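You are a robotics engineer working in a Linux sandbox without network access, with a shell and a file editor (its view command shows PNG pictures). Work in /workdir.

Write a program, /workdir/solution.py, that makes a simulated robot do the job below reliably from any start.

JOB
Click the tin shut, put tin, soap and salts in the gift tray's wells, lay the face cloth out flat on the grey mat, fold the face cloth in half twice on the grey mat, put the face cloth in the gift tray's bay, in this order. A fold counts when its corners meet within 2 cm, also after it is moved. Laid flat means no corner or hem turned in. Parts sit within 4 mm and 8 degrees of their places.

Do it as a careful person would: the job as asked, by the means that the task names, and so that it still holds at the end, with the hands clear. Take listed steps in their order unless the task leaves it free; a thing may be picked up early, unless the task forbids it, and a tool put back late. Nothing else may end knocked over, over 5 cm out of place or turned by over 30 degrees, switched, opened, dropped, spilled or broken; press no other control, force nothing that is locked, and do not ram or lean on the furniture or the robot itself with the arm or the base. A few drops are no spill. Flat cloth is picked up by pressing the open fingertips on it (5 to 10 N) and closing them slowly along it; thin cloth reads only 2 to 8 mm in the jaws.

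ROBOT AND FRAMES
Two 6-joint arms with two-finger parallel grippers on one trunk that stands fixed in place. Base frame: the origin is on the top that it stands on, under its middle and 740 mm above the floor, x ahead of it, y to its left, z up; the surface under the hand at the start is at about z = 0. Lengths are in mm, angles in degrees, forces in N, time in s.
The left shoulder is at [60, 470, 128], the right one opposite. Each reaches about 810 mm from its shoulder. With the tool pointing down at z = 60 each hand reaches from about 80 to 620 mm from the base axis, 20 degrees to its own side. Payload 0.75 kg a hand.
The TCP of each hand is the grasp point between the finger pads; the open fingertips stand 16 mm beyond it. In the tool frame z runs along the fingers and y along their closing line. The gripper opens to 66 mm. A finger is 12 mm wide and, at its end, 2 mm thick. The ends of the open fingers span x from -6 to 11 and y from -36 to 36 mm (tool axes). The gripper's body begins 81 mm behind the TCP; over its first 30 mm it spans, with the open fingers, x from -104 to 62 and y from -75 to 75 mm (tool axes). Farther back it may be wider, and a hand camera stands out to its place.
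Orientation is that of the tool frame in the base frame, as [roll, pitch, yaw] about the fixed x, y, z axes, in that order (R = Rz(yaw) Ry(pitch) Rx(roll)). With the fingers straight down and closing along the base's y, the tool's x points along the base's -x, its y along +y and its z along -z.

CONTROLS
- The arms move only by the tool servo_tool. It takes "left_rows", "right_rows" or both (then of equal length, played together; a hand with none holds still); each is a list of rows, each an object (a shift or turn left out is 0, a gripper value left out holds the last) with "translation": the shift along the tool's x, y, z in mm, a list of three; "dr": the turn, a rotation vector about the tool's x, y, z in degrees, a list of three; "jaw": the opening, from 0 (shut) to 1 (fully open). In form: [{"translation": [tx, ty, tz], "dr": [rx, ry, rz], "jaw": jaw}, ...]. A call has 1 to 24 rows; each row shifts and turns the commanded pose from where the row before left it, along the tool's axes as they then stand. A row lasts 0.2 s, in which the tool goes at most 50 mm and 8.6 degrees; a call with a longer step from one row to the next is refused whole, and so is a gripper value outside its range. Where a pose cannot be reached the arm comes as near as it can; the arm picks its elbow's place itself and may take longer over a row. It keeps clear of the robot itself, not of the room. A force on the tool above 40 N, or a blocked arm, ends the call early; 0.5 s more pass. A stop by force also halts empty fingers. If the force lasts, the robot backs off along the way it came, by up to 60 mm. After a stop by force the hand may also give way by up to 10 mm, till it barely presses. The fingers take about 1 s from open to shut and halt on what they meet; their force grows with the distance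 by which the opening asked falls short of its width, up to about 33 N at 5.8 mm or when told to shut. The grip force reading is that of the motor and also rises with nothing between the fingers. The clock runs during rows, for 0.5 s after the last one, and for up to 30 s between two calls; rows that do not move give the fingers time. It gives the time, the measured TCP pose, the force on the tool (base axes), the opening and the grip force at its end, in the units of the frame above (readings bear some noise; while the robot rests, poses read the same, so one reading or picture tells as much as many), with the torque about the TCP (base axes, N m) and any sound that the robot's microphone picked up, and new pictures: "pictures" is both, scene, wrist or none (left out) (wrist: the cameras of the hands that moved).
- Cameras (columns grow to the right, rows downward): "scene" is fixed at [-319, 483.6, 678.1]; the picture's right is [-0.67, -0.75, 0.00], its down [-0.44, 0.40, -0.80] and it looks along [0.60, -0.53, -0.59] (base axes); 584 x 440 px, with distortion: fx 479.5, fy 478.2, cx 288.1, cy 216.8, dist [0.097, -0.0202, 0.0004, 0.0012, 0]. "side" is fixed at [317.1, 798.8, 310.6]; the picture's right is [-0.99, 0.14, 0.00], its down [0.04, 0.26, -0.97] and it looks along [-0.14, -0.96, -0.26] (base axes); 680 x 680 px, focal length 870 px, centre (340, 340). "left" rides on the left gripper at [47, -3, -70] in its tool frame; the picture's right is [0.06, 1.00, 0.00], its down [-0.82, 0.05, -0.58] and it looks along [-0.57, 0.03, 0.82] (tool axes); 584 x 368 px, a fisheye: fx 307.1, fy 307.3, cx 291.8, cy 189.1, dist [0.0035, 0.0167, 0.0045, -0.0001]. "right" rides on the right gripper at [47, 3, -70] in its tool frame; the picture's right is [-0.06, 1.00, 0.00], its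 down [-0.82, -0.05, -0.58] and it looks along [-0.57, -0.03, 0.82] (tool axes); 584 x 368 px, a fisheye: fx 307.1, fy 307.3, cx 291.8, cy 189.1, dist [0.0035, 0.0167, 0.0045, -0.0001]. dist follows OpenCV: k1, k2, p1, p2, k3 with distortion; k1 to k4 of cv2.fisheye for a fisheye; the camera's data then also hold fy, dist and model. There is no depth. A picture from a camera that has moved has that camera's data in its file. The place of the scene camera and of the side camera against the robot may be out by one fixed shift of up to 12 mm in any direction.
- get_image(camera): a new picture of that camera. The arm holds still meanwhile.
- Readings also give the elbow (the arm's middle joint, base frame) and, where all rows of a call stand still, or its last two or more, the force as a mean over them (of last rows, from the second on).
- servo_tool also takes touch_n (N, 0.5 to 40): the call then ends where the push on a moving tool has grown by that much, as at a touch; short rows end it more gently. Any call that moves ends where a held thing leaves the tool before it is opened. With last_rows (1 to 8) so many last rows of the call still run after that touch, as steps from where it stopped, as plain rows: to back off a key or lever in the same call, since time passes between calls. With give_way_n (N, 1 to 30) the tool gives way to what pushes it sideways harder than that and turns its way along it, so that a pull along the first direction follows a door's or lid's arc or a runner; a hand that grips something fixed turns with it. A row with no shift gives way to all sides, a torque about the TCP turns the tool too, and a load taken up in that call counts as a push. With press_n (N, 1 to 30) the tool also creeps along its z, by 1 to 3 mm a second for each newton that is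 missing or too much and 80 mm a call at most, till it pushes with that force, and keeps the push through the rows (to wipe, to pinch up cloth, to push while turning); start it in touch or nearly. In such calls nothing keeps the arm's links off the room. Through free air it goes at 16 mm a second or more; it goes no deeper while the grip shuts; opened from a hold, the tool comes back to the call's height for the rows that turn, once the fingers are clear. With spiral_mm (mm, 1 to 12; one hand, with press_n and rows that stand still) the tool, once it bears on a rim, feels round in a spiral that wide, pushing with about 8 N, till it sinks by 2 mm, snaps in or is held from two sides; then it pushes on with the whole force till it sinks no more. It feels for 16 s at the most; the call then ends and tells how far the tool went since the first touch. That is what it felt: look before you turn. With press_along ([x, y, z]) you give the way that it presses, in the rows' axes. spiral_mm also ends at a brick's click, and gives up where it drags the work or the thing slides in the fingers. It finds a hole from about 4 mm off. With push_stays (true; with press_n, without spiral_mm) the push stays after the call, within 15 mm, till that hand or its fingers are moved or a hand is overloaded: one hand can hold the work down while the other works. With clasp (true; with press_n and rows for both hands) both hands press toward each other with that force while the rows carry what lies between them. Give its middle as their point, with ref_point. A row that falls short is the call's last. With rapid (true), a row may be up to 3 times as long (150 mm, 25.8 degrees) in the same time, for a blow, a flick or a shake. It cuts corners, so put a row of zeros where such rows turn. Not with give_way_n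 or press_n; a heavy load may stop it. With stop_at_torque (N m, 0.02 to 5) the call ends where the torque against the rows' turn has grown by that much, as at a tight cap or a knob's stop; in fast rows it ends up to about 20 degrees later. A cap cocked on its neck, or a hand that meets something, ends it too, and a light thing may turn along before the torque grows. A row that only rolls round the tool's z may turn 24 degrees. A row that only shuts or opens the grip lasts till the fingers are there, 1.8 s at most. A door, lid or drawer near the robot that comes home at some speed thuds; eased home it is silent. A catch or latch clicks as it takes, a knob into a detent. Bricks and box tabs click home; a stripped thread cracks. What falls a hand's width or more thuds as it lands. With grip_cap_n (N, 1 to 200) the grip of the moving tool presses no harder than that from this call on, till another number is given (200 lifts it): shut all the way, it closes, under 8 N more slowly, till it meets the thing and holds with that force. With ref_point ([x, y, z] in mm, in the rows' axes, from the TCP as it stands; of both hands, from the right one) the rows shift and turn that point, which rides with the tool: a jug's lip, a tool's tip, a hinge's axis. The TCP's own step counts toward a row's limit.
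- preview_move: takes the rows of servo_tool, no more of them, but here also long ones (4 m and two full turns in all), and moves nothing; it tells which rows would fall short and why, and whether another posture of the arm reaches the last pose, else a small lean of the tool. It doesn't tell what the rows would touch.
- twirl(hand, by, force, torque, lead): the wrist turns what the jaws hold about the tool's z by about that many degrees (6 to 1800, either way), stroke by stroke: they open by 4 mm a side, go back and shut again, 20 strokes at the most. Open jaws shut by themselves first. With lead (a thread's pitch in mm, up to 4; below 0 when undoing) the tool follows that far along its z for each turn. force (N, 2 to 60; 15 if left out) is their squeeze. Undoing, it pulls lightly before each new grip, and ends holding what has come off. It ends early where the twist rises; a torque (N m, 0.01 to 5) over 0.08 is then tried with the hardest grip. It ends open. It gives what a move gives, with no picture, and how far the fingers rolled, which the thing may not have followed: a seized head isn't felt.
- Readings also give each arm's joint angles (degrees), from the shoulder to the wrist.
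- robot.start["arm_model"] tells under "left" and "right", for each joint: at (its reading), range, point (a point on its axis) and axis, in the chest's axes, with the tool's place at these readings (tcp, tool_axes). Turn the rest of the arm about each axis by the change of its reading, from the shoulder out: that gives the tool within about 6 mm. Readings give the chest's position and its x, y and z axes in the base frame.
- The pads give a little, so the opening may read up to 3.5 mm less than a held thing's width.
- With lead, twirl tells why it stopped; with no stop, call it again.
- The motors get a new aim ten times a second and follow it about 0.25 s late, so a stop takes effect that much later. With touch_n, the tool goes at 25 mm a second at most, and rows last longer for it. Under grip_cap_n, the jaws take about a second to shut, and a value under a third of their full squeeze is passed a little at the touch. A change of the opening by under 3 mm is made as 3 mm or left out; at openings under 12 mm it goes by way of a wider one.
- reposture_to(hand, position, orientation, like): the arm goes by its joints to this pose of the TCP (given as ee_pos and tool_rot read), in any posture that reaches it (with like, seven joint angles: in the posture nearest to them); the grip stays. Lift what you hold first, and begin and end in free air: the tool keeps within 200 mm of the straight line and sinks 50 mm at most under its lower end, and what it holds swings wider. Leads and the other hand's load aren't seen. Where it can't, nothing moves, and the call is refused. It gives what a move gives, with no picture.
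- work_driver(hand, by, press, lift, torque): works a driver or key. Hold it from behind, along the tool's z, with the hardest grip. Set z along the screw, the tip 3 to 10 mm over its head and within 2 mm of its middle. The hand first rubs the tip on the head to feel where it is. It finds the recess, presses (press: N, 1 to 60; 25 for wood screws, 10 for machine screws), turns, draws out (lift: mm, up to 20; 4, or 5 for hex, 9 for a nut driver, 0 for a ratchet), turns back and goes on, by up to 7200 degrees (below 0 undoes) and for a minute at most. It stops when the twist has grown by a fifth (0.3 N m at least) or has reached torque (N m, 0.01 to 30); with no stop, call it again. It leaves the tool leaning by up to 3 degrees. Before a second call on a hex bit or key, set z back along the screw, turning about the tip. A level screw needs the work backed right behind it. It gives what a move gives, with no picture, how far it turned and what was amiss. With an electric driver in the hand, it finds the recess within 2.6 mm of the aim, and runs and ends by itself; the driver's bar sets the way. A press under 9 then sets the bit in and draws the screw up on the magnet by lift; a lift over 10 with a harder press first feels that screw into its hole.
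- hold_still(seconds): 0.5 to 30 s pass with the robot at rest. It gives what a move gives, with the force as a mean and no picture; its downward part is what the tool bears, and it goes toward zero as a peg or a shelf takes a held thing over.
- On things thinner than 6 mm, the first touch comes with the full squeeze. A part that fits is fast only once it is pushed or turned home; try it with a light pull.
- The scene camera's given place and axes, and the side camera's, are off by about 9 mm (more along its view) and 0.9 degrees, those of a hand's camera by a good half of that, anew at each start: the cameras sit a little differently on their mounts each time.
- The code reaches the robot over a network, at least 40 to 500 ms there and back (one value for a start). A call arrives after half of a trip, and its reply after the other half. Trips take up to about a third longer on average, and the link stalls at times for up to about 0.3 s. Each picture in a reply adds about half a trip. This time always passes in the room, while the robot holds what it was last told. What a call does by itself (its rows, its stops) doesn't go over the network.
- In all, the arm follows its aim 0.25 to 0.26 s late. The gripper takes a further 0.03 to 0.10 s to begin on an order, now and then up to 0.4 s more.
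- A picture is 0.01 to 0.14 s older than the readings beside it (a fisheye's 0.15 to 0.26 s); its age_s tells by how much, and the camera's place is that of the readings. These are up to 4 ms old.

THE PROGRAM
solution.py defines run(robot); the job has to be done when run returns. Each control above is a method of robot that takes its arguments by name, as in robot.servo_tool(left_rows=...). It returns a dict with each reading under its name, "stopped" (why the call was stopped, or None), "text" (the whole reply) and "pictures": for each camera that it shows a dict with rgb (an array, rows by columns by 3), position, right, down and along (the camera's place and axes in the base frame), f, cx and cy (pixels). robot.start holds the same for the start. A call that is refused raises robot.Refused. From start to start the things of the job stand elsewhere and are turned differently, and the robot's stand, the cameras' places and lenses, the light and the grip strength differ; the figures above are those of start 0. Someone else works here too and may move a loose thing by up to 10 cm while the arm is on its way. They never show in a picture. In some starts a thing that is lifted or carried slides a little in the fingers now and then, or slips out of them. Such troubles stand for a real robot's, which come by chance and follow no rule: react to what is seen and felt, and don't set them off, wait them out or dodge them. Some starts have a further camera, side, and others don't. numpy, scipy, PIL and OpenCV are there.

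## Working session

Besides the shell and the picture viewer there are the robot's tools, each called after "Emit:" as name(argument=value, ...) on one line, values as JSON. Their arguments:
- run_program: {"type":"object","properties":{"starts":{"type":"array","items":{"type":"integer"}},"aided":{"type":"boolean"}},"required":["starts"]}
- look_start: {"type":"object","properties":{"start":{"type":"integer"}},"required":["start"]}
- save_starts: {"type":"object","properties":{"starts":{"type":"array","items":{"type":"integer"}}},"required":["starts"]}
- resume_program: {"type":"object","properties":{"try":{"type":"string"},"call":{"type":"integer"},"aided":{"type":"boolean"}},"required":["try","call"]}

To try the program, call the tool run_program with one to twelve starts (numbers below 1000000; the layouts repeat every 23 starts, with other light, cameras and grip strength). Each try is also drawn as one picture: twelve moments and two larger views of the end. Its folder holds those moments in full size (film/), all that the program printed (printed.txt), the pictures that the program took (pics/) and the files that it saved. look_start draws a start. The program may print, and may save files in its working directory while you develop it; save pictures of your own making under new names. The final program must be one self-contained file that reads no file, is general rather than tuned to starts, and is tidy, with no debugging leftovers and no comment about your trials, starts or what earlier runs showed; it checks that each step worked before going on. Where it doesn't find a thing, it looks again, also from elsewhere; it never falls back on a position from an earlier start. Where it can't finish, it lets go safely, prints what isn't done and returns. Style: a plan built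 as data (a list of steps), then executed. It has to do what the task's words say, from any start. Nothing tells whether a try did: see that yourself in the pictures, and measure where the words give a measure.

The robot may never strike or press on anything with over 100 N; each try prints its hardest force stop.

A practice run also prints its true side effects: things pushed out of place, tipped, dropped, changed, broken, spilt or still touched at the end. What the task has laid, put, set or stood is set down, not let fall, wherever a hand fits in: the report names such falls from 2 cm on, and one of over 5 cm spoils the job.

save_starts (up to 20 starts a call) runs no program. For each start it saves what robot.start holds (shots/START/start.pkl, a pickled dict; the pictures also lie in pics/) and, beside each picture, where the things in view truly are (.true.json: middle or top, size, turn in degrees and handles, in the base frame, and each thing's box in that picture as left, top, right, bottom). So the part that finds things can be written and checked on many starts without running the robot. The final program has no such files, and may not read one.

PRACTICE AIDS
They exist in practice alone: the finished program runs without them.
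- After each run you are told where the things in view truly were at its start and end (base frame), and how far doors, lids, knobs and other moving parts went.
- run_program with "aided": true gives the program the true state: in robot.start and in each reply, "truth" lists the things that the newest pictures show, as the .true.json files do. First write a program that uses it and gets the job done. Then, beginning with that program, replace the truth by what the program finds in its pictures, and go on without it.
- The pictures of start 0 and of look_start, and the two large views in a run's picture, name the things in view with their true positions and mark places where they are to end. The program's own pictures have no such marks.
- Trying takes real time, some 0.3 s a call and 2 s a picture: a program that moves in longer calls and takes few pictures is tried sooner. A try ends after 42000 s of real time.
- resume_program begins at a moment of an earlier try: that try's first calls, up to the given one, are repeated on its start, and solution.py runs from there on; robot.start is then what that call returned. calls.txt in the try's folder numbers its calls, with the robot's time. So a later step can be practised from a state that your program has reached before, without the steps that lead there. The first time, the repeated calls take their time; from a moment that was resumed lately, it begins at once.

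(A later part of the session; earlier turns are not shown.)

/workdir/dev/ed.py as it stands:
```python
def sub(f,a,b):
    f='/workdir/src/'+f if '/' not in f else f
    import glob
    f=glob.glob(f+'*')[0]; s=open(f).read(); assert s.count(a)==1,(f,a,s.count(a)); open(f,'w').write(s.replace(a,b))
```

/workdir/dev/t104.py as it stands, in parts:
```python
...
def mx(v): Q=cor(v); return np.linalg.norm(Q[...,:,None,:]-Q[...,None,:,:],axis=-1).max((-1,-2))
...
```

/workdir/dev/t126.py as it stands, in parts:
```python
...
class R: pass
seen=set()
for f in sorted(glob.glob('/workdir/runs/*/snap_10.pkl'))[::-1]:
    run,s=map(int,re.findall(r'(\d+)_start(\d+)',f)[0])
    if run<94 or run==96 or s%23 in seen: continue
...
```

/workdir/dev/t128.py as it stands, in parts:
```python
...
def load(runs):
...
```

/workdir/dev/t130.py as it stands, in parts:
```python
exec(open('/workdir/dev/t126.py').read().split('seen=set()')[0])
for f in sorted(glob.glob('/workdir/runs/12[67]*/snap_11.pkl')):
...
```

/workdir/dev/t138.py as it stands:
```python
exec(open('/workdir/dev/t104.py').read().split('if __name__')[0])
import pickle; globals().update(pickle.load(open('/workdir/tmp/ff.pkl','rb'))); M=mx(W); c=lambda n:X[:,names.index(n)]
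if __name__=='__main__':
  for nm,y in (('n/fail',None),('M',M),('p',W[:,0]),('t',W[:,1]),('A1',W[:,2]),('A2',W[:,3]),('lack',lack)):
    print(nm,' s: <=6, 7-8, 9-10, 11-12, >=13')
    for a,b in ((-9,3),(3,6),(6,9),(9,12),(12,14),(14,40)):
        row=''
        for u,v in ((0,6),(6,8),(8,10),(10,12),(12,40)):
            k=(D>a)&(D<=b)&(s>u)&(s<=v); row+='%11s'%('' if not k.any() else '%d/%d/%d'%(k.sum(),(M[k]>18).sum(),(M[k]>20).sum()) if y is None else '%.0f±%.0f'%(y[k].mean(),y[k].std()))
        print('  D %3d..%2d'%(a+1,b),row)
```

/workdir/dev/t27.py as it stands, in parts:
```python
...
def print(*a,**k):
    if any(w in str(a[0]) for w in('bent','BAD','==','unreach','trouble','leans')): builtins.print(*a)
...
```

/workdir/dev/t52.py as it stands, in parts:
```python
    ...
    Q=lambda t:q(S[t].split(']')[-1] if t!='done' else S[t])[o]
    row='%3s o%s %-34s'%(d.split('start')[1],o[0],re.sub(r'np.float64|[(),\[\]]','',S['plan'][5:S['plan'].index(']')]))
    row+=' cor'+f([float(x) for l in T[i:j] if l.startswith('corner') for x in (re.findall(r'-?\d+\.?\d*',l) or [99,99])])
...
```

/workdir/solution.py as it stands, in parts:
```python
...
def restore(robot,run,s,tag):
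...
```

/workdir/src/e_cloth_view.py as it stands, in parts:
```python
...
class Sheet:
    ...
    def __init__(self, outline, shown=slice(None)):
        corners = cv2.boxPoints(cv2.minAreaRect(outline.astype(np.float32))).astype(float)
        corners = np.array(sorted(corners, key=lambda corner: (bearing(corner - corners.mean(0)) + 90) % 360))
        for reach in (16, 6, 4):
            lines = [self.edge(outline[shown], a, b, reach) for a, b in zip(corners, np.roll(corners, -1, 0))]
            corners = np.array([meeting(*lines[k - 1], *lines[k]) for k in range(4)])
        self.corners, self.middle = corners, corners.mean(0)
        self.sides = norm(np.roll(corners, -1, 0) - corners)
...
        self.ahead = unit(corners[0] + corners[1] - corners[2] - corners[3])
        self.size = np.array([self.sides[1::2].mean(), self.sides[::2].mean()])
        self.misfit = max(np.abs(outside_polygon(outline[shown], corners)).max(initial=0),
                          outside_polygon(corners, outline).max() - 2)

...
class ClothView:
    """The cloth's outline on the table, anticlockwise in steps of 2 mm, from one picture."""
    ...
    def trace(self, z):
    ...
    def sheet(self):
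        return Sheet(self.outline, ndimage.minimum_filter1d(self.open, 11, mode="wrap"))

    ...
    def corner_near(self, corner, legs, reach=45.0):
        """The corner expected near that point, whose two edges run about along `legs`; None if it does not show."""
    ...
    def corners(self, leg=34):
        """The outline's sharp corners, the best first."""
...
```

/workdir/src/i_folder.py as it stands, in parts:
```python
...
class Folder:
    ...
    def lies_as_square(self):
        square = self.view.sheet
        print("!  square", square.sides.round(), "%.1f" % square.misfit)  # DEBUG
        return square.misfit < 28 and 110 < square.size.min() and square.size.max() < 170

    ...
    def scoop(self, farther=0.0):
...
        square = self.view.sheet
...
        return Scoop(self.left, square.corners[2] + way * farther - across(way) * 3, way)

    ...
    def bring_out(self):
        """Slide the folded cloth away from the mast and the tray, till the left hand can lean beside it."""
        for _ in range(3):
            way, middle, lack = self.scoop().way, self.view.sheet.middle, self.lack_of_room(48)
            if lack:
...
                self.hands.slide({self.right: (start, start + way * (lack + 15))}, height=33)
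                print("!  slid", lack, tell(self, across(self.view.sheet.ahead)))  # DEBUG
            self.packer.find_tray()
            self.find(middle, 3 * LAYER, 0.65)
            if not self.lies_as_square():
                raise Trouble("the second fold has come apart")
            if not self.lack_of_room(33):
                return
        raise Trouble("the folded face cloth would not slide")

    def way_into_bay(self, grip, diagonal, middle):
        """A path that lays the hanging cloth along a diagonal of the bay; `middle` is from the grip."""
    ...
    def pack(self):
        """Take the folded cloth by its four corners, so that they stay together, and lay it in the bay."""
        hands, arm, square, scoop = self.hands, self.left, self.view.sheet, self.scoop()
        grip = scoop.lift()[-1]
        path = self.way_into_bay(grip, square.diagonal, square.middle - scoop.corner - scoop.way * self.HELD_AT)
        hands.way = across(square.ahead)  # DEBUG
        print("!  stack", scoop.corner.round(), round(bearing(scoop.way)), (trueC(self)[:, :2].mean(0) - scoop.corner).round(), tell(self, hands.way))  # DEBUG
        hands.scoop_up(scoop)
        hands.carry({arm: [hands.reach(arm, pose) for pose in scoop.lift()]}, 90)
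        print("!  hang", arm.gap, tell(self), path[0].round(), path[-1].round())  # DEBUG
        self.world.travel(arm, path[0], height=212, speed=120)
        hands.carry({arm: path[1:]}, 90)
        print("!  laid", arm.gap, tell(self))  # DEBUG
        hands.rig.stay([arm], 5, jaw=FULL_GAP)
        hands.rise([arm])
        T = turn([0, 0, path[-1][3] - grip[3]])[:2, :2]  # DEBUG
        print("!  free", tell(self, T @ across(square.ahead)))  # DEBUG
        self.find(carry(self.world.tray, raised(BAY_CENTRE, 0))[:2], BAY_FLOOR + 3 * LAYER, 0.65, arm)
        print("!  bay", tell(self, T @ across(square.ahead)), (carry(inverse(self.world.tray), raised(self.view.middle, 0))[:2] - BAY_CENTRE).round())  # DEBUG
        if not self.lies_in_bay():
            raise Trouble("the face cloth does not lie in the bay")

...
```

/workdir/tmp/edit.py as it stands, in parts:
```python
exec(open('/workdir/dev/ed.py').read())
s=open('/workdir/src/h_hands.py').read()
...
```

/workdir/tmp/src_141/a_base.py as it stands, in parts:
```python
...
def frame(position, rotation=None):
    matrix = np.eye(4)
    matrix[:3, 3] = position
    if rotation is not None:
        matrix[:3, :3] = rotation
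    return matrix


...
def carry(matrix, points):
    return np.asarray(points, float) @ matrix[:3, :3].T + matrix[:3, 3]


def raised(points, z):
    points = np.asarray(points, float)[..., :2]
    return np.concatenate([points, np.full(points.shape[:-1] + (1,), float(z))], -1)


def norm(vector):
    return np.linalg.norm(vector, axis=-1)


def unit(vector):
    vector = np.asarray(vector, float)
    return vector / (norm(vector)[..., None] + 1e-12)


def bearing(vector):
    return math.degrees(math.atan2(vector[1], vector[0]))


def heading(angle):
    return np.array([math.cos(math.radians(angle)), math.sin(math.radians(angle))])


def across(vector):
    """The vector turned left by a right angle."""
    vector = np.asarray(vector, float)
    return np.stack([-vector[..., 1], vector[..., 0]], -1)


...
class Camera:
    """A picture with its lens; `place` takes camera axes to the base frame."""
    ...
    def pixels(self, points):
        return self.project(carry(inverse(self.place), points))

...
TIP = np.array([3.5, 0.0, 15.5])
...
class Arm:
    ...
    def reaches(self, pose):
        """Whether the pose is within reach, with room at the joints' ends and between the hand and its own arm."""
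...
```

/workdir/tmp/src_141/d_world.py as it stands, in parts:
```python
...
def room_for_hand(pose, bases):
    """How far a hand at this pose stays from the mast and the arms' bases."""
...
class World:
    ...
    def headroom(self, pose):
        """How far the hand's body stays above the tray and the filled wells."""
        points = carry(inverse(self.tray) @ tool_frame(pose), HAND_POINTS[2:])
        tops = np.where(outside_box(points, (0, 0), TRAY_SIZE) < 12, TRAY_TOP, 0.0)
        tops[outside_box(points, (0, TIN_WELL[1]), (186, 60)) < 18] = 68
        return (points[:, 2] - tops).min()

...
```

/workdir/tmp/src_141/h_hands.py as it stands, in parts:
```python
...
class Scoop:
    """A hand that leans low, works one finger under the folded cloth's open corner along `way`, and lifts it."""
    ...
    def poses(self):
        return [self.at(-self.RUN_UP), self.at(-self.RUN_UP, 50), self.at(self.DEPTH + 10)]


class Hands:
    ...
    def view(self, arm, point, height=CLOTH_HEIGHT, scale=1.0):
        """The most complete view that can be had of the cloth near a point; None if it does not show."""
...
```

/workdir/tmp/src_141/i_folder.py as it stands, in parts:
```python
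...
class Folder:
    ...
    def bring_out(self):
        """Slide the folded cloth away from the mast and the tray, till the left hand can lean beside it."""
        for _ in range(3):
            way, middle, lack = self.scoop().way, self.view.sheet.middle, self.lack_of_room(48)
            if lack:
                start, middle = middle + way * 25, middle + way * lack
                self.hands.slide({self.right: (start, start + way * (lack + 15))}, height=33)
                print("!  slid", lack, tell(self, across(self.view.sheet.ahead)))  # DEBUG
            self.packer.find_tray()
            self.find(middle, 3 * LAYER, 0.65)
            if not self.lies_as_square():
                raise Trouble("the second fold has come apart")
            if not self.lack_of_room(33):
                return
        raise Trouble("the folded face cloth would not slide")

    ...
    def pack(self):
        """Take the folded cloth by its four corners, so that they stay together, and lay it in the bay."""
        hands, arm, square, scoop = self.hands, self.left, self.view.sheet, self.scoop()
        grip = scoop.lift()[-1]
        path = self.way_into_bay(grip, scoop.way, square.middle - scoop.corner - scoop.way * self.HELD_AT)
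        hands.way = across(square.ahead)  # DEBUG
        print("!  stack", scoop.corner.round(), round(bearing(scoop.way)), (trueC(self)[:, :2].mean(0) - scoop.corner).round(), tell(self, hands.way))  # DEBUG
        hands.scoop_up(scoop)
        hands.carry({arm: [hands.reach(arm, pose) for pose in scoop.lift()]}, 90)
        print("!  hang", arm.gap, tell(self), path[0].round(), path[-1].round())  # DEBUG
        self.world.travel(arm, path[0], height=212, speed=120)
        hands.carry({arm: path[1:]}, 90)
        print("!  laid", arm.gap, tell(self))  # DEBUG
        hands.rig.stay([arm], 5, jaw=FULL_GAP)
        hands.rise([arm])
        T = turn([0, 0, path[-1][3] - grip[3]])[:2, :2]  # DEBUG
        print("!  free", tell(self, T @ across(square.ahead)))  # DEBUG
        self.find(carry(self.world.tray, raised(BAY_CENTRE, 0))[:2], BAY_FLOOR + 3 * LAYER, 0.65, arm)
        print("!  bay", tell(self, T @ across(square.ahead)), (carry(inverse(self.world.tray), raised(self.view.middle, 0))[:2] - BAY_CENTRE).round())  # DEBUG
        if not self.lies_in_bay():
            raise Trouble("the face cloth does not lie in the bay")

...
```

```bash
cd /workdir; cat > dev/t140.py <<'E'
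exec(open('/workdir/dev/t126.py').read().split('seen=set()')[0])
f=[f for f in sorted(glob.glob('/workdir/runs/1[24]*/snap_10.pkl')) if int(re.findall(r'start(\d+)',f)[0])%23==803%23]; print(f)
f=f or [f for f in sorted(glob.glob('/workdir/runs/*/snap_10.pkl')) if int(re.findall(r'start(\d+)',f)[0])%23==803%23]; f=f[-1]
run,s=map(int,re.findall(r'(\d+)_start(\d+)',f)[0]); r=R(); r.start=pickle.load(open(f.replace('snap_10','log'),'rb'))['out']; F=restore(r,run,s,'10')
print(F.view.sheet.corners[2],bearing(F.scoop().way))
W=F.world
for b in (-35,-45,-55,-60,-65,-70):
  print('bearing',b)
  for y in range(-90,-200,-20):
    row=''
    for x in range(170,300,15):
        sc=Scoop(F.left,np.array([x,y],float),heading(b)); P=sc.poses()
        room=min(room_for_hand(p,[a.base for a in W.arms]) for p in P); head=min(W.headroom(p) for p in P); ok=all(F.left.reaches(p) for p in P)
        row+='%6s'%(('%d'%room if ok else 'r')+('h' if head<14 else ' '))
    print('  y',y,row)
E
python3 dev/t140.py; sed -n 283,299p src/a_base.py; grep -n "slid\|stack" runs/14*_start*/trace.txt runs/127_start*/trace.txt | cut -c1-75 | head -60
```

```text
['/workdir/runs/127_start780/snap_10.pkl']
[143. -74.] -46.41586047274934
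bearing -35
  y -90    18    30    43    56    70    85    99   113   128 
  y -110    22    37    52    66    79    92   106   120   134 
  y -130    31    44    58    72    86   100   115   128   141 
  y -150    45    56    67    80    93   107   121   135   149 
  y -170    61    70    80    92   104   116   129     r     r 
  y -190     r     r     r     r     r     r     r     r     r 
bearing -45
  y -90    17    31    45    60    75    89   100   112   124 
  y -110    26    39    52    66    80    94   108   123   136 
  y -130    39    50    62    75    88   101   115   129   143 
  y -150    46    60    74    86    98   111   124   137   151 
  y -170    56    69    82    95   109   122   134   147   160 
  y -190    70    81    92   105   118     r     r     r     r 
bearing -55
  y -90    26    32    41    51    62    74    86   100   113 
  y -110    30    44    57    66    75    86    98   110   123 
  y -130    38    52    65    79    91   100   111   122   134 
  y -150    50    62    74    87   101   114   125   136   146 
  y -170    64    75    86    98   110   123   136   150   160 
  y -190    76    89    99   110   122   134   146   159     r 
bearing -60
  y -90    15    23    33    44    56    69     r     r     r 
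  y -110    34    40    48    58    68    80     r     r     r 
  y -130    42    55    65    73    83    93   104   116     r 
  y -150    51    64    77    90    98   107   118   129     r 
  y -170    64    75    87   100   113   123   132   143   153 
  y -190    78    89   100   111   124   136   148   157   167 
bearing -65
  y -90     6    16     r     r     r     r     r     r     r 
  y -110    24    31     r     r     r     r     r     r     r 
  y -130    42    48    56     r     r     r     r     r     r 
  y -150    55    66    73    81     r     r     r     r     r 
  y -170    66    78    91    98     r     r     r     r     r 
  y -190    79    90   102   114   123     r     r     r     r 
bearing -70
  y -90     r     r     r     r     r     r     r     r     r 
  y -110     r     r     r     r     r     r     r     r     r 
  y -130     r     r     r     r     r     r     r     r     r 
  y -150     r     r     r     r     r     r     r     r     r 
  y -170     r     r     r     r     r     r     r     r     r 
  y -190    81     r     r     r     r     r     r     r     r 
    def posture(self, pose):
        """Joint angles for a pose, elbow up and wrist unflipped, and the miss in mm."""
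        joints = np.array([self.zero[0], 0.0, 90.0, 0.0, 90.0, self.zero[5]])
        swing = self.outward(pose) - self.outward(self.home[:3, 3])
        joints[0] += swing * self.axes[0, 2]
        joints[5] += (pose[3] - swing - bearing(-self.home[:3, 0])) * self.axes[5, 2]
        return self.solve(tool_frame(pose), np.clip(joints, *self.limits.T))

    def reaches(self, pose):
        """Whether the pose is within reach, with room at the joints' ends and between the hand and its own arm."""
        wrist = carry(tool_frame(pose), [0, 0, -self.hand_length])
        if norm(wrist - self.points[1]) > self.span - 12 or abs(pose[3] - self.outward(pose)) > 175:
            return False
        joints, miss = self.posture(pose)
        room = np.minimum(joints - self.limits[:, 0], self.limits[:, 1] - joints)
        cramped = joints[2] > 152 and abs(joints[5]) > 100
        return bool(miss < 0.5 and room.min() > 6 and joints[4] > 12 and not cramped)
runs/140_start789/trace.txt:311:!  slid 70 <4:15 al[-9  6  3 -1] ac[ 2  1  
runs/140_start789/trace.txt:322:!  stack [ 198. -135.] -50 [ 7. -8.] <4:15 
runs/140_start790/trace.txt:348:!  slid 70 <4:15 al[-4 10 -1 -4] ac[-1  2  
runs/140_start790/trace.txt:363:!  stack [ 191. -123.] -50 [  0. -12.] <4:1
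runs/140_start791/trace.txt:298:!  slid 80 <4:16 al[-9  3  6 -1] ac[ 0 -1  
runs/140_start791/trace.txt:309:!  stack [ 196. -137.] -47 [ 5. -7.] <4:16 
runs/140_start792/trace.txt:331:!  slid 70 <4:12 al[-6  5  3 -3] ac[ 4 -1  
runs/140_start792/trace.txt:342:!  stack [ 194. -121.] -50 [ 4. -4.] <4:12 
runs/140_start793/trace.txt:304:!  slid 70 <4:11 al[-6  4  3  0] ac[ 3  1  
runs/140_start793/trace.txt:315:!  stack [ 197. -140.] -46 [ 0. -2.] <4:11 
runs/140_start794/trace.txt:308:!  slid 70 <4:19 al[-1 12 -4 -7] ac[ 2 -1  
runs/140_start794/trace.txt:323:!  stack [ 198. -110.] -55 [-2. -9.] <4:19 
runs/140_start795/trace.txt:302:!  slid 70 <4:13 al[-7  5  2 -1] ac[ 5 -1  
runs/140_start795/trace.txt:313:!  stack [ 192. -137.] -50 [ 2. -1.] <4:13 
runs/140_start795/trace.txt:342:!  stack [ 190. -137.] -50 [ 4. -2.] <4:13 
runs/140_start796/trace.txt:356:!  slid 80 <4:29 al[-19   8  10   0] ac[  4
runs/140_start796/trace.txt:367:!  stack [ 218. -113.] -61 [ 8. -9.] <4:29 
runs/140_start797/trace.txt:329:!  slid 70 <4:12 al[-5  0  6 -2] ac[ 5 -6  
runs/140_start797/trace.txt:340:!  stack [ 199. -135.] -49 [ 3. -1.] <4:12 
runs/140_start798/trace.txt:312:!  slid 60 <4:17 al[-10   7   4   0] ac[ 2 
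runs/140_start798/trace.txt:327:!  slid 20 <4:18 al[-11   7   3   0] ac[ 2 
runs/140_start798/trace.txt:338:!  stack [ 185. -119.] -52 [ 1. -5.] <4:18 
runs/140_start798/trace.txt:365:!  slid 10 <4:17 al[-10   7   3   0] ac[ 2 
runs/140_start798/trace.txt:376:!  stack [ 189. -123.] -53 [ 3. -5.] <4:17 
runs/140_start799/trace.txt:339:!  slid 70 <4:16 al[-5  5  4 -4] ac[ 0  1  
runs/140_start799/trace.txt:350:!  stack [ 180. -126.] -45 [ 5. -3.] <4:16 
runs/140_start800/trace.txt:312:!  slid 80 <4:17 al[-10   5   5   0] ac[-1 
runs/140_start800/trace.txt:323:!  stack [ 196. -138.] -49 [ 2. -3.] <4:17 
runs/127_start777/trace.txt:321:!  slid 60 <4:12 al[-7  5  3 -2] ac[ 2 -1  
runs/127_start777/trace.txt:332:!  stack [ 197. -130.] -51 [ 2. -4.] <4:12 
runs/127_start778/trace.txt:323:!  slid 70 <4:13 al[-6  7  2 -3] ac[ 2  0  
runs/127_start778/trace.txt:334:!  stack [ 198. -130.] -48 [ 1. -9.] <4:13 
runs/127_start779/trace.txt:420:!  slid 70 <4:12 al[-6  6  4 -4] ac[ 4  0  
runs/127_start779/trace.txt:431:!  stack [ 201. -120.] -51 [-1. -1.] <4:12 
runs/127_start780/trace.txt:343:!  slid 70 <4:16 al[-5  3  5 -3] ac[ 9 -4  
runs/127_start780/trace.txt:354:!  stack [ 196. -130.] -47 [ 9. -2.] <4:16 
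runs/127_start781/trace.txt:336:!  slid 80 <4:28 al[-9  7  5 -3] ac[ 16  -1
runs/127_start781/trace.txt:347:!  stack [ 199. -127.] -50 [17. -5.] <4:28 
runs/127_start782/trace.txt:348:!  slid 70 <4:23 al[ 2 14 -7 -9] ac[-1  2  
runs/127_start782/trace.txt:359:!  stack [ 194. -118.] -46 [ -0. -15.] <4:2
runs/127_start783/trace.txt:346:!  slid 70 <4:12 al[-7  5  3 -2] ac[ 4  1  
runs/127_start783/trace.txt:357:!  stack [ 192. -136.] -49 [ 9. -6.] <4:12 
runs/127_start784/trace.txt:345:!  slid 70 <4:19 al[-2 12 -3 -7] ac[-3  1  
runs/127_start784/trace.txt:356:!  stack [ 200. -124.] -53 [ 6. -7.] <4:19 
runs/127_start785/trace.txt:298:!  slid 80 <4:12 al[-6  3  4 -2] ac[ 0 -4  
runs/127_start785/trace.txt:309:!  stack [ 197. -132.] -45 [-1. -3.] <4:12 
runs/127_start786/trace.txt:301:!  slid 70 <4:15 al[-7  8  3 -4] ac[ 3  1  
runs/127_start786/trace.txt:312:!  stack [ 187. -112.] -50 [ 6. -5.] <4:15 
runs/127_start787/trace.txt:415:!  slid 80 <4:19 al[-5  3  7 -5] ac[ 1 -4  
runs/127_start787/trace.txt:434:!  stack [ 200. -123.] -49 [10. -3.] <4:19 
runs/127_start788/trace.txt:411:!  slid 70 <4:12 al[-6  5  3 -2] ac[ 1 -3  
runs/127_start788/trace.txt:422:!  stack [ 200. -138.] -51 [ 8. -3.] <4:12 
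```

```bash
cd /workdir; python3 - <<'E'
exec(open('/workdir/dev/ed.py').read())
sub('i_', '''        square = self.view.sheet
        way = unit(square.middle - square.corners[2])
        return Scoop(self.left, square.corners[2] + way * farther - across(way) * 3, way)''',
'''        """The scoop at the open corner, as nearly along the diagonal as the left wrist allows."""
        square = self.view.sheet
        way = heading(np.clip(bearing(square.diagonal), -53, -40))
        return Scoop(self.left, square.corners[2] + way * farther - across(way) * 3, way)''')
sub('i_', 'start, middle = middle + way * 25, middle + way * lack', 'start, middle = middle + self.view.sheet.diagonal * 25, middle + way * lack')
sub('i_', 'self.way_into_bay(grip, scoop.way, square.middle', 'self.way_into_bay(grip, square.diagonal, square.middle')
sub('e_', '''        self.ahead = unit(corners[0]''', '''        self.diagonal = unit(self.middle - corners[2])
        self.ahead = unit(corners[0]''')
E
cat > dev/t141.py <<'E'
# cache the fold-2 close-ups with the true corners
import glob,pickle,sys,re,numpy as np
ids=pickle.load(open('/workdir/tmp/ff.pkl','rb'))['ids']; nums=lambda s:np.array(re.findall(r'-?\d+\.?\d*',s),float); out=[]
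for run,s in ids:
    d='/workdir/runs/%03d_start%d'%(run,s); L=open(d+'/trace.txt').read().split('\n')
    w=[i for i,l in enumerate(L) if l.startswith('!  wiped')][0]; pl=[i for i in range(w) if L[i].startswith('!  plan')][-1]
    co=[i for i in range(pl,w) if L[i].startswith('!  corner')][0]; n=int(re.match(r'#(\d+)',[l for l in L[:co] if l.startswith('#')][-1])[1])
    try:
        f=open(d+'/log.pkl','rb')
        for k in range(n+1): rec=pickle.load(f)
        o=rec['out']; t=[t for t in o['truth'] if t['name']=='face cloth'][0]
        out.append(dict(id=(run,s),pic=o['pictures']['right'],C=np.array(t['own_corners']),pos=o['right_ee_pos'],rot=o['right_tool_rot'],gap=o['right_finger_gap']))
    except Exception as e: out.append(None); print(d,repr(e)[:80])
pickle.dump(out,open('/workdir/tmp/close.pkl','wb')); print(sum(o is not None for o in out))
E
time python3 dev/t141.py | tail -5; grep -n "^TIP\|^def clear_mask" -A8 src/*.py | head -40; sed -n 109,130p src/a_base.py
```

```text
/workdir/runs/071_start295 FileNotFoundError(2, 'No such file or directory')
/workdir/runs/071_start300 FileNotFoundError(2, 'No such file or directory')
/workdir/runs/071_start304 FileNotFoundError(2, 'No such file or directory')
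/workdir/runs/071_start305 FileNotFoundError(2, 'No such file or directory')
128
src/a_base.py:167:TIP = np.array([3.5, 0.0, 15.5])
src/a_base.py-168-FULL_GAP = 66.0
src/a_base.py-169-JOINTS = [0, 1, 3, 4, 5, 6]
src/a_base.py-170-JOINT_LAG = np.array([0.1, 0.52, 0.35, 0.07, 0.1, 0.06])
src/a_base.py-171-
src/a_base.py-172-
src/a_base.py-173-def stance(point, z, yaw, lean=(0.0, 0.0)):
src/a_base.py-174-    """A hand's pose: the point between the fingertips, the way its camera faces, and
src/a_base.py-175-    the level vector (degrees) by which the fingers point away from straight down."""
--
src/c_edges.py:37:def clear_mask(rgb, margin=4, surely=False):
src/c_edges.py-38-    """Where a picture shows the scene, clear of the picture's border and of the robot's dark parts."""
src/c_edges.py-39-    smooth = cv2.GaussianBlur(rgb, (0, 0), 1.2).astype(np.float32)
src/c_edges.py-40-    top = smooth.max(2)
src/c_edges.py-41-    dark = (top < 0.4 * np.percentile(top, 90)) & (smooth[..., 0] - smooth[..., 2] < 6 + 0.3 * top)
src/c_edges.py-42-    robot = cv2.morphologyEx((dark > surely).astype(np.uint8), cv2.MORPH_OPEN, np.ones((7, 7), np.uint8))
src/c_edges.py-43-    return ndimage.binary_erosion(np.pad(robot == 0, 1), np.ones((3, 3)), margin)[1:-1, 1:-1]
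src/c_edges.py-44-
src/c_edges.py-45-
class Camera:
    """A picture with its lens; `place` takes camera axes to the base frame."""

    def __init__(self, picture):
        axes = np.array([picture["right"], picture["down"], picture["along"]], float).T
        self.rgb = np.asarray(picture["rgb"])
        self.place = frame(picture["position"], Rotation.from_matrix(axes).as_matrix())
        self.focal = np.array([picture["f"], picture.get("fy", picture["f"])], float)
        self.centre = np.array([picture["cx"], picture["cy"]], float)
        self.dist = np.array(picture.get("dist", np.zeros(5)), float)
        self.fisheye = picture.get("model") == "fisheye"

    def _stretch(self, angle):
        k, square = self.dist, angle * angle
        return 1 + square * (k[0] + square * (k[1] + square * (k[2] + square * k[3])))

    def project(self, local):
        """Pixels of points given in camera axes."""
        if self.fisheye:
            radius = np.hypot(local[..., 0], local[..., 1]) + 1e-9
            angle = np.arctan2(radius, local[..., 2])
            flat = local[..., :2] * (angle * self._stretch(angle) / radius)[..., None]
real	0m26.382s
user	0m1.217s
sys	0m2.851s
```

```bash
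cd /workdir; cat > dev/t142.py <<'E'
exec(open('/workdir/dev/t126.py').read().split('seen=set()')[0])
import os
D=pickle.load(open('/workdir/tmp/close.pkl','rb')); out=[]
for o in D:
    if o is None: out.append(None); continue
    cam=Camera(o['pic']); T=frame(o['pos'],Rotation.from_euler('xyz',o['rot'],degrees=True).as_matrix()); C=o['C']
    tips=cam.pixels(carry(T,TIP+np.outer([-1,1],[0,o['gap']/2,0]))); rows,cols=np.indices(cam.rgb.shape[:2])
    v=ClothView(cam,15.,(np.abs(cols-tips[:,0].mean())<np.ptp(tips[:,0])/2-15)|(rows<tips[:,1].min()-20))
    way=unit(C[2,:2]+C[3,:2]-C[0,:2]-C[1,:2]); al=np.array([way[1],-way[0]]); c=v.corner_near(C[1,:2],(al*90,way*60))
    if c is None: out.append(None); print('none',o['id']); continue
    B=np.array([way,al]).T; P=(v.outline-c)@B; k=norm(P)<70
    out.append(dict(id=o['id'],P=P[k],open=v.open[k],s=(C[1,:2]-C[0,:2])@way,D=(C[0,:2]-C[1,:2])@al,z=C[:2,2],px=cam.pixels(raised(c,15)),rgb=cam.rgb))
pickle.dump(out,open('/workdir/tmp/notch.pkl','wb'))
E
time python3 dev/t142.py; cat > dev/t143.py <<'E'
import pickle,numpy as np,cv2
N=[o for o in pickle.load(open('/workdir/tmp/notch.pkl','rb')) if o]; ims=[]
for o in sorted(N,key=lambda o:o['D'])[::3][:45]:
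    x,y=o['px'].astype(int); im=cv2.resize(np.pad(o['rgb'],((80,80),(80,80),(0,0)))[y+10:y+100,x+15:x+105,::-1],None,fx=2,fy=2).copy()
    cv2.putText(im,'s%.0f D%.0f'%(o['s'],o['D']),(3,16),0,0.55,(0,0,0),2); ims.append(im)
ims+=[ims[0]*0]*(-len(ims)%9)
cv2.imwrite('/workdir/tmp/m.png',np.vstack([np.hstack(ims[i:i+9]) for i in range(0,len(ims),9)]))
E
python3 dev/t143.py
```

```text
real	0m6.544s
user	0m5.589s
sys	0m0.889s
```

View /workdir/tmp/m.png

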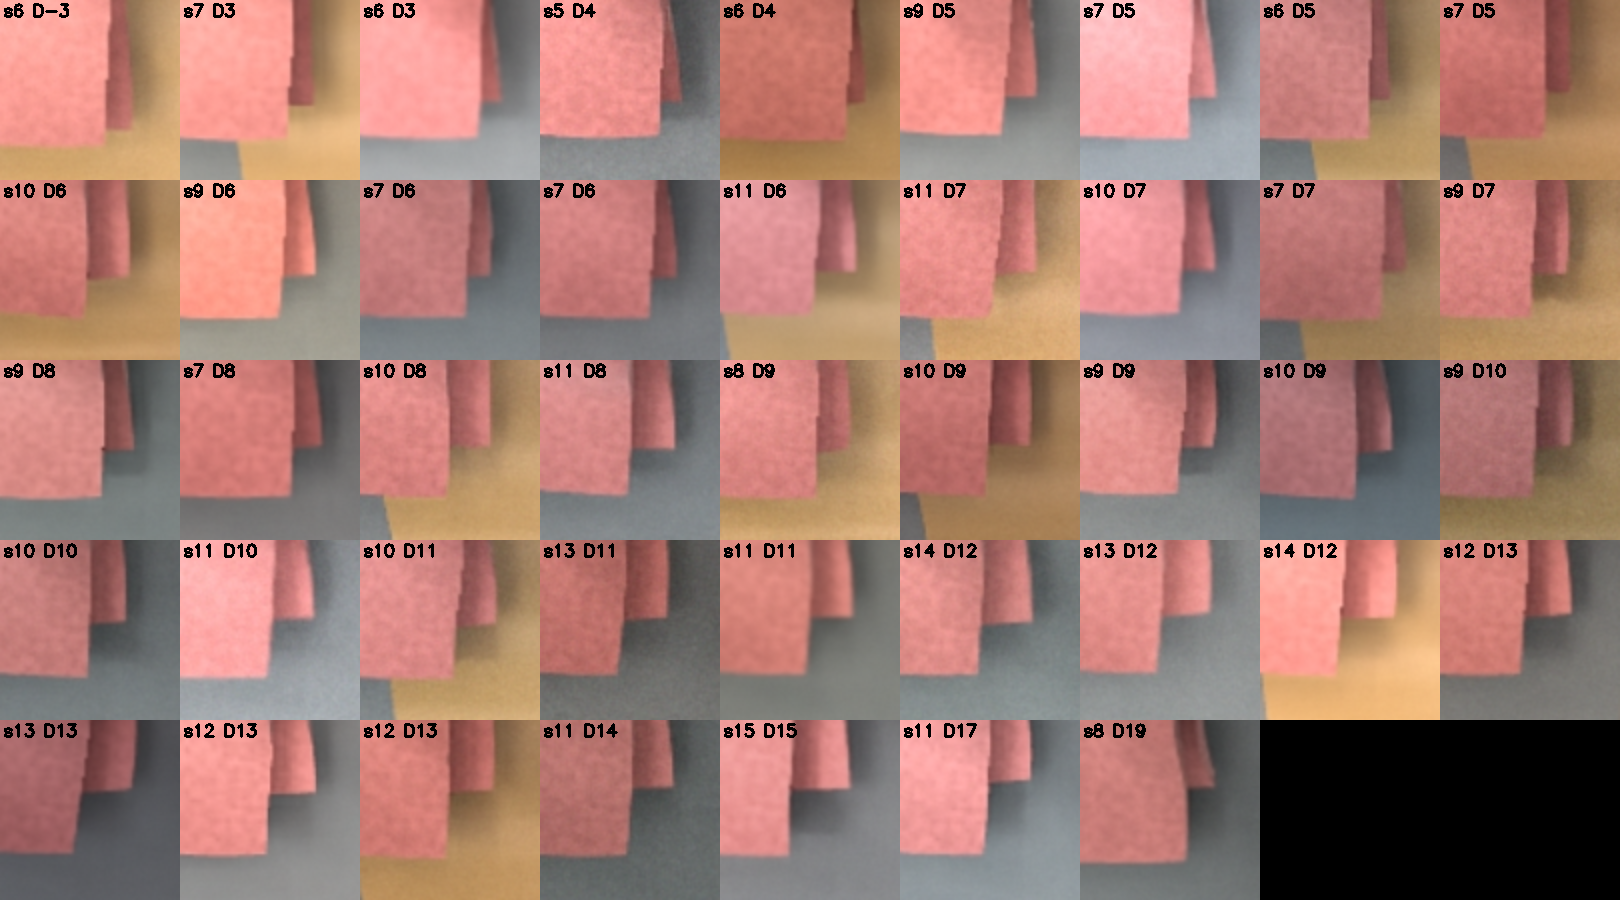

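```bash
cd /workdir; cat > dev/t144.py <<'E'
import pickle,numpy as np
A=pickle.load(open('/workdir/tmp/notch.pkl','rb')); N=[o for o in A if o]; s=np.array([o['s'] for o in N]); D=np.array([o['D'] for o in N])
def conv(P,k):
    P=P[np.abs(P).max(1)<35]; a=P[np.argmin(P@[1,k])]; b=P[np.argmin(P@[k,1])]; return a[0]-b[0],b[1]-a[1]
def conc(P):
    P=P[(P.sum(1)<45)&(np.abs(P).max(1)<30)]; return P[np.argmax(np.prod(np.maximum(P-0.5,0),1))]
def rep(nm,E):
    E=np.array(E)
    for j,(n,y) in enumerate((('s',s),('D',D))):
        b=np.polyfit(E[:,j],y,1); r=y-np.polyval(b,E[:,j]); print(nm,n,b.round(2),'sd %.2f mad %.2f'%(r.std(),1.48*np.median(np.abs(r))),'worst',[(N[i]['id'],round(y[i]),round(E[i,j])) for i in np.argsort(-np.abs(r))[:3]])
for k in (3,4,6): rep('conv%d'%k,[conv(o['P'],k) for o in N])
rep('conc',[conc(o['P']) for o in N])
pickle.dump([None if o is None else conv(o['P'],4) for o in A],open('/workdir/tmp/est.pkl','wb'))
E
python3 dev/t144.py
```

```text
conv3 s [0.78 1.73] sd 1.32 mad 1.22 worst [((81, 457), 10, 14), ((81, 458), 13, 10), ((81, 453), 4, 7)]
conv3 D [ 0.84 -4.38] sd 2.15 mad 1.87 worst [((104, 725), 6, 2), ((96, 630), 3, 1), ((81, 459), 19, 21)]
conv4 s [0.81 1.04] sd 1.34 mad 1.39 worst [((74, 389), 12, 9), ((81, 457), 10, 14), ((96, 625), 7, 10)]
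conv4 D [ 0.97 -6.95] sd 1.87 mad 1.75 worst [((127, 782), 3, 2), ((81, 459), 19, 21), ((74, 372), 6, 19)]
conv6 s [0.74 1.19] sd 1.44 mad 1.53 worst [((96, 624), 10, 16), ((104, 734), 11, 9), ((81, 458), 13, 12)]
conv6 D [ 1.  -7.9] sd 1.83 mad 1.63 worst [((81, 459), 19, 21), ((126, 763), 4, 17), ((83, 480), 4, 17)]
conc s [-0.07 10.51] sd 2.63 mad 2.47 worst [((83, 500), 17, 14), ((81, 454), 15, 15), ((140, 796), 15, 14)]
conc D [0.47 2.3 ] sd 2.95 mad 2.19 worst [((96, 630), 3, 30), ((96, 628), 4, 30), ((74, 380), 23, 25)]
```

```bash
cd /workdir; cat > dev/t145.py <<'E'
exec(open('/workdir/dev/t138.py').read().split('if __name__==')[0].replace(".split('if __name__')[0]",".split('if __na'+'me__')[0]"))
est=pickle.load(open('/workdir/tmp/est.pkl','rb')); k=np.array([e is not None for e in est]); E=np.array([e for e in est if e is not None]); W=W[k]; lack=lack[k]; s=s[k]; D=D[k]
es=0.81*E[:,0]+1.04; eD=0.97*E[:,1]-6.95; rng=np.random.default_rng(0); n=400
base=np.array([[-2,-2,0,-6,0,-1],[4,2,0,-9,-3,-2],[2,-5,-3,-5,1,0],[-2,-1,1,-7,2,1],[2,-3,0,-4,-5,1],[5,-1,1,-7,0,4],[-3,2,0,-6,0,-1],[-2,3,-2,-1,2,3],[0,0,0,0,1,0]],float)
L=np.where(rng.random((n,len(W)))<0.28,rng.uniform(6,16,(n,len(W))),0)
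dl=base[rng.integers(len(base),size=(n,len(W)))]*0.85+L[...,None]*0.707*np.array([0.5,-0.4,0,0,1,-1]); J=rng.normal(0,1.1,(n,len(W),6))
def ev(W): m=mx(W+J)<=20; b=mx(W+J+dl)<=20; return np.array([m.mean(),b.mean(),(m&b).mean()])*100
def sh(p=0,t=0,sk=0,u=0): return np.stack(np.broadcast_arrays(p+0*es,t,sk,sk+u,sk,sk-u),-1)
print('now',ev(W).round(1))
def reg(y,cols):
    A=np.c_[np.ones(len(y)),np.array(cols).T]; b=np.linalg.lstsq(A,y,rcond=None)[0]; H=np.diag(A@np.linalg.pinv(A)); return b.round(2),round(y.std(),2),round(np.sqrt(np.mean(((y-A@b)/(1-H))**2)),2)
print('p',reg(W[:,0],[es-9.7]),reg(W[:,0],[es-9.7,eD-8.8]),reg(W[:,0],[np.maximum(9.5-es,0),eD-8.8]),reg(W[:,0],[np.maximum(9.5-es,0),np.maximum(8-eD,0),lack-48]))
print('t',reg(W[:,1],[es-9.7,eD-8.8]),reg(W[:,1],[np.maximum(44-lack,0)]),reg(W[:,1],[np.maximum(44-lack,0),es-9.7,eD-8.8]))
for p in (-3,-1.5,0,1.5): print('p',p,[ev(W+sh(p,t))[2].round(1) for t in (-3,-1.5,0,1.5)])
for sk in (-2,-1,0,1): print('skew',sk,[ev(W+sh(0,0,sk,u))[2].round(1) for u in (-3,-1.5,0,1.5)])
lo=np.maximum(9.5-es,0); ll=np.clip(44-lack,0,7)
for a in (0,1,1.5,2,2.5): print('ff p',a,[ev(W+sh(-a*lo,-b*ll))[2].round(1) for b in (0,0.6,1,1.4)])
W2=W+sh(-1.5*lo,-1*ll); print(ev(W2))
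for th in (10,11,12,13):
    good=np.flatnonzero((eD<10)&(es>8.5)); W3=W2.copy(); bad=eD>th; W3[bad]=W2[rng.choice(good,bad.sum())]; W3[bad,4:]=W2[bad,4:]-[1,0]; print('trim',th,bad.mean().round(2),ev(W3).round(1))
dl=dl-L[...,None]*0.707*np.array([0.5,-0.4,0,0,1,-1]); print('no c3 loss',ev(W2).round(1))
E
python3 dev/t145.py | sed 's/np.float64//g'
```

```text
now [83.3 74.9 71.4]
p (array([-2.8, -0.8]), (4.63), (4.35)) (array([-2.9, -0.5, -0.3]), (4.63), (4.31)) (array([-4.1,  1.5, -0.2]), (4.63), (4.12)) (array([-4.2,  1.2,  0.4,  0.2]), (4.63), (4.07))
t (array([3. , 0.1, 0.1]), (4.0), (4.09)) (array([2.4, 0.8]), (4.0), (3.72)) (array([ 2.4,  0.9, -0.1, -0. ]), (4.0), (3.8))
p -3 [(62.4), (63.4), (63.4), (61.5)]
p -1.5 [(67.9), (68.9), (68.7), (67.1)]
p 0 [(70.8), (71.7), (71.4), (69.8)]
p 1.5 [(71.8), (72.2), (71.8), (70.2)]
skew -2 [(62.6), (66.6), (69.4), (70.4)]
skew -1 [(64.3), (68.3), (71.0), (72.1)]
skew 0 [(64.0), (68.4), (71.4), (72.7)]
skew 1 [(62.0), (66.9), (70.2), (71.7)]
ff p 0 [(71.4), (72.8), (72.9), (72.7)]
ff p 1 [(72.0), (73.4), (73.5), (73.3)]
ff p 1.5 [(71.5), (72.9), (73.0), (72.8)]
ff p 2 [(70.5), (71.9), (72.0), (71.9)]
ff p 2.5 [(69.3), (70.7), (70.8), (70.6)]
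[84.8 75.7 73. ]
trim 10 0.34 [89.1 76.5 74.6]
trim 11 0.26 [89.8 78.3 76.9]
trim 12 0.18 [88.6 78.  76.3]
trim 13 0.12 [87.  76.4 74.2]
no c3 loss [84.8 78.7 76. ]
```

```bash
cd /workdir; cat > dev/t146.py <<'E'
exec(open('/workdir/dev/t145.py').read().split("print('now'")[0])
np.set_printoptions(suppress=True,precision=1,linewidth=160)
Q=cor(W); print('mean',Q.mean(0).ravel(),'\nsd',Q.std(0).ravel(),'\nmad',1.48*np.median(np.abs(Q-np.median(Q,0)),0).ravel())
for nm,Z in (('mat',W+J),('bay',W+J+dl)):
    Q=cor(Z); d=np.linalg.norm(Q[...,:,None,:]-Q[...,None,:,:],axis=-1); print(nm,{(i,j):round((d[...,i,j]>20).mean()*100,1) for i in range(4) for j in range(i)})
E
python3 dev/t146.py | sed 's/np.float64//g'; for s in 790 791 797 798 799 800; do grep '^!  \(stack\|hang\|laid\|free\|took\)' runs/140_start$s/trace.txt | tail -5 | cut -c1-120; echo; done
```

```text
mean [-9.1  5.9  3.2  0.1  3.1  4.1 -3.1 -4.1] 
sd [4.8 4.9 5.3 4.5 1.1 1.5 1.1 1.5] 
mad [3.7 3.7 3.7 4.4 0.7 1.5 0.7 1.5]
mat {(1, 0): (9.1), (2, 0): (8.9), (2, 1): (1.6), (3, 0): (7.9), (3, 1): (2.5), (3, 2): (0.4)}
bay {(1, 0): (8.5), (2, 0): (11.4), (2, 1): (2.1), (3, 0): (4.9), (3, 1): (8.5), (3, 2): (2.4)}
!  stack [ 191. -123.] -50 [  0. -12.] <4:15 al[-4 10 -1 -4] ac[-1  2  1 -3] z[22 17  9  4] top41>
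!  took 9.0 [46. 50. 36. 22.] LOSS [ 0. -1.  0.  8.]
!  hang 8.9 <4:15 al[-5  8  2 -6] ac[-3  3  0 -1] z[243 243 230 218] top243> [ 274.  114.  223. -184.   -1.  -13.] [ 284
!  laid 8.8 <4:14 al[-2  0  2  0] ac[-8  6  3 -1] z[69 73 58 45] top73>
!  free <4:16 al[-5  9  2 -6] ac[-5  4 -1  1] z[28 23 15  9] top45>

!  stack [ 196. -137.] -47 [ 5. -7.] <4:16 al[-9  3  6 -1] ac[ 0 -1  7 -5] z[23 15 10  6] top40>
!  took 8.6 [42. 47. 27. 29.] LOSS [-3. -4.  6.  3.]
!  hang 8.5 <4:13 al[-4  6  2 -4] ac[-3 -2  8 -4] z[239 239 221 224] top239> [ 222.  170.  223. -180.   -0.  -13.] [ 223
!  laid 8.5 <4:17 al[-4  2  0  2] ac[-8  2 10 -4] z[66 70 51 53] top70>
!  free <4:14 al[-7  5  3 -1] ac[-4  4  5 -5] z[29 22 16 11] top40>

!  stack [ 199. -135.] -49 [ 3. -1.] <4:12 al[-5  0  6 -2] ac[ 5 -6  5 -4] z[25 16 11  8] top40>
!  took 8.8 [42. 49. 34. 27.] LOSS [-1. -2.  3.  6.]
!  hang 8.6 <4:18 al[-2  5  6 -8] ac[ 4 -4  6 -6] z[235 238 223 219] top238> [ 302.  109.  223. -182.   -0.  -13.] [ 306
!  laid 8.6 <4:16 al[-6  4  2  0] ac[ 0 -2 10 -6] z[62 68 55 47] top68>
!  free <4:13 al[-5  3  6 -4] ac[ 0 -6  7 -1] z[30 22 17 11] top43>

!  stack [ 189. -123.] -53 [ 3. -5.] <4:17 al[-10   7   3  -1] ac[ 2  3  1 -6] z[23 19  9  5] top44>
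!  took 9.2 [46. 54. 43. 34.] LOSS [-0. -2.  2.  7.]
!  hang 9.2 <4:15 al[-8  4  6 -2] ac[-4  4  2 -2] z[247 252 239 231] top252> [ 263.  160.  223. -147.    7.  -11.] [ 191
!  laid 8.9 <4:17 al[-9  2  6  1] ac[-4  5  3 -3] z[67 76 62 54] top76>
!  free <4:18 al[-10   6   6  -2] ac[-2  6  1 -5] z[29 25 16 11] top45>

!  stack [ 180. -126.] -45 [ 5. -3.] <4:16 al[-5  5  4 -4] ac[ 0  1  7 -8] z[24 15  9  7] top41>
!  took 8.6 [45. 46. 32. 32.] LOSS [-1. -2.  3.  0.]
!  hang 8.4 <4:13 al[-3  6  2 -5] ac[-1  2  5 -5] z[243 241 226 228] top243> [ 308.  132.  223. -179.    0.  -13.] [ 306
!  laid 8.4 <4:14 al[-4  1  1  1] ac[-5  3  8 -5] z[67 68 52 54] top68>
!  free <4:16 al[-4  6  0 -2] ac[-4  1  9 -7] z[28 20 15 12] top43>

!  stack [ 196. -138.] -49 [ 2. -3.] <4:17 al[-10   5   5   0] ac[-1 -3  6 -3] z[23 16 10  8] top39>
!  took 8.7 [47. 52. 29. 31.] LOSS [-5. -4.  8.  3.]
!  hang 8.6 <4:18 al[-6  7  3 -3] ac[-6 -4 10 -1] z[242 242 220 224] top242> [ 410.  132.  223. -134.    9.   -9.] [ 314
!  laid 8.6 <4:20 al[-9  3  7 -1] ac[-4 -4  8 -1] z[69 73 50 51] top73>
!  free <4:18 al[-7  7  3 -2] ac[-5  0  9 -4] z[29 20 15 12] top42>
```

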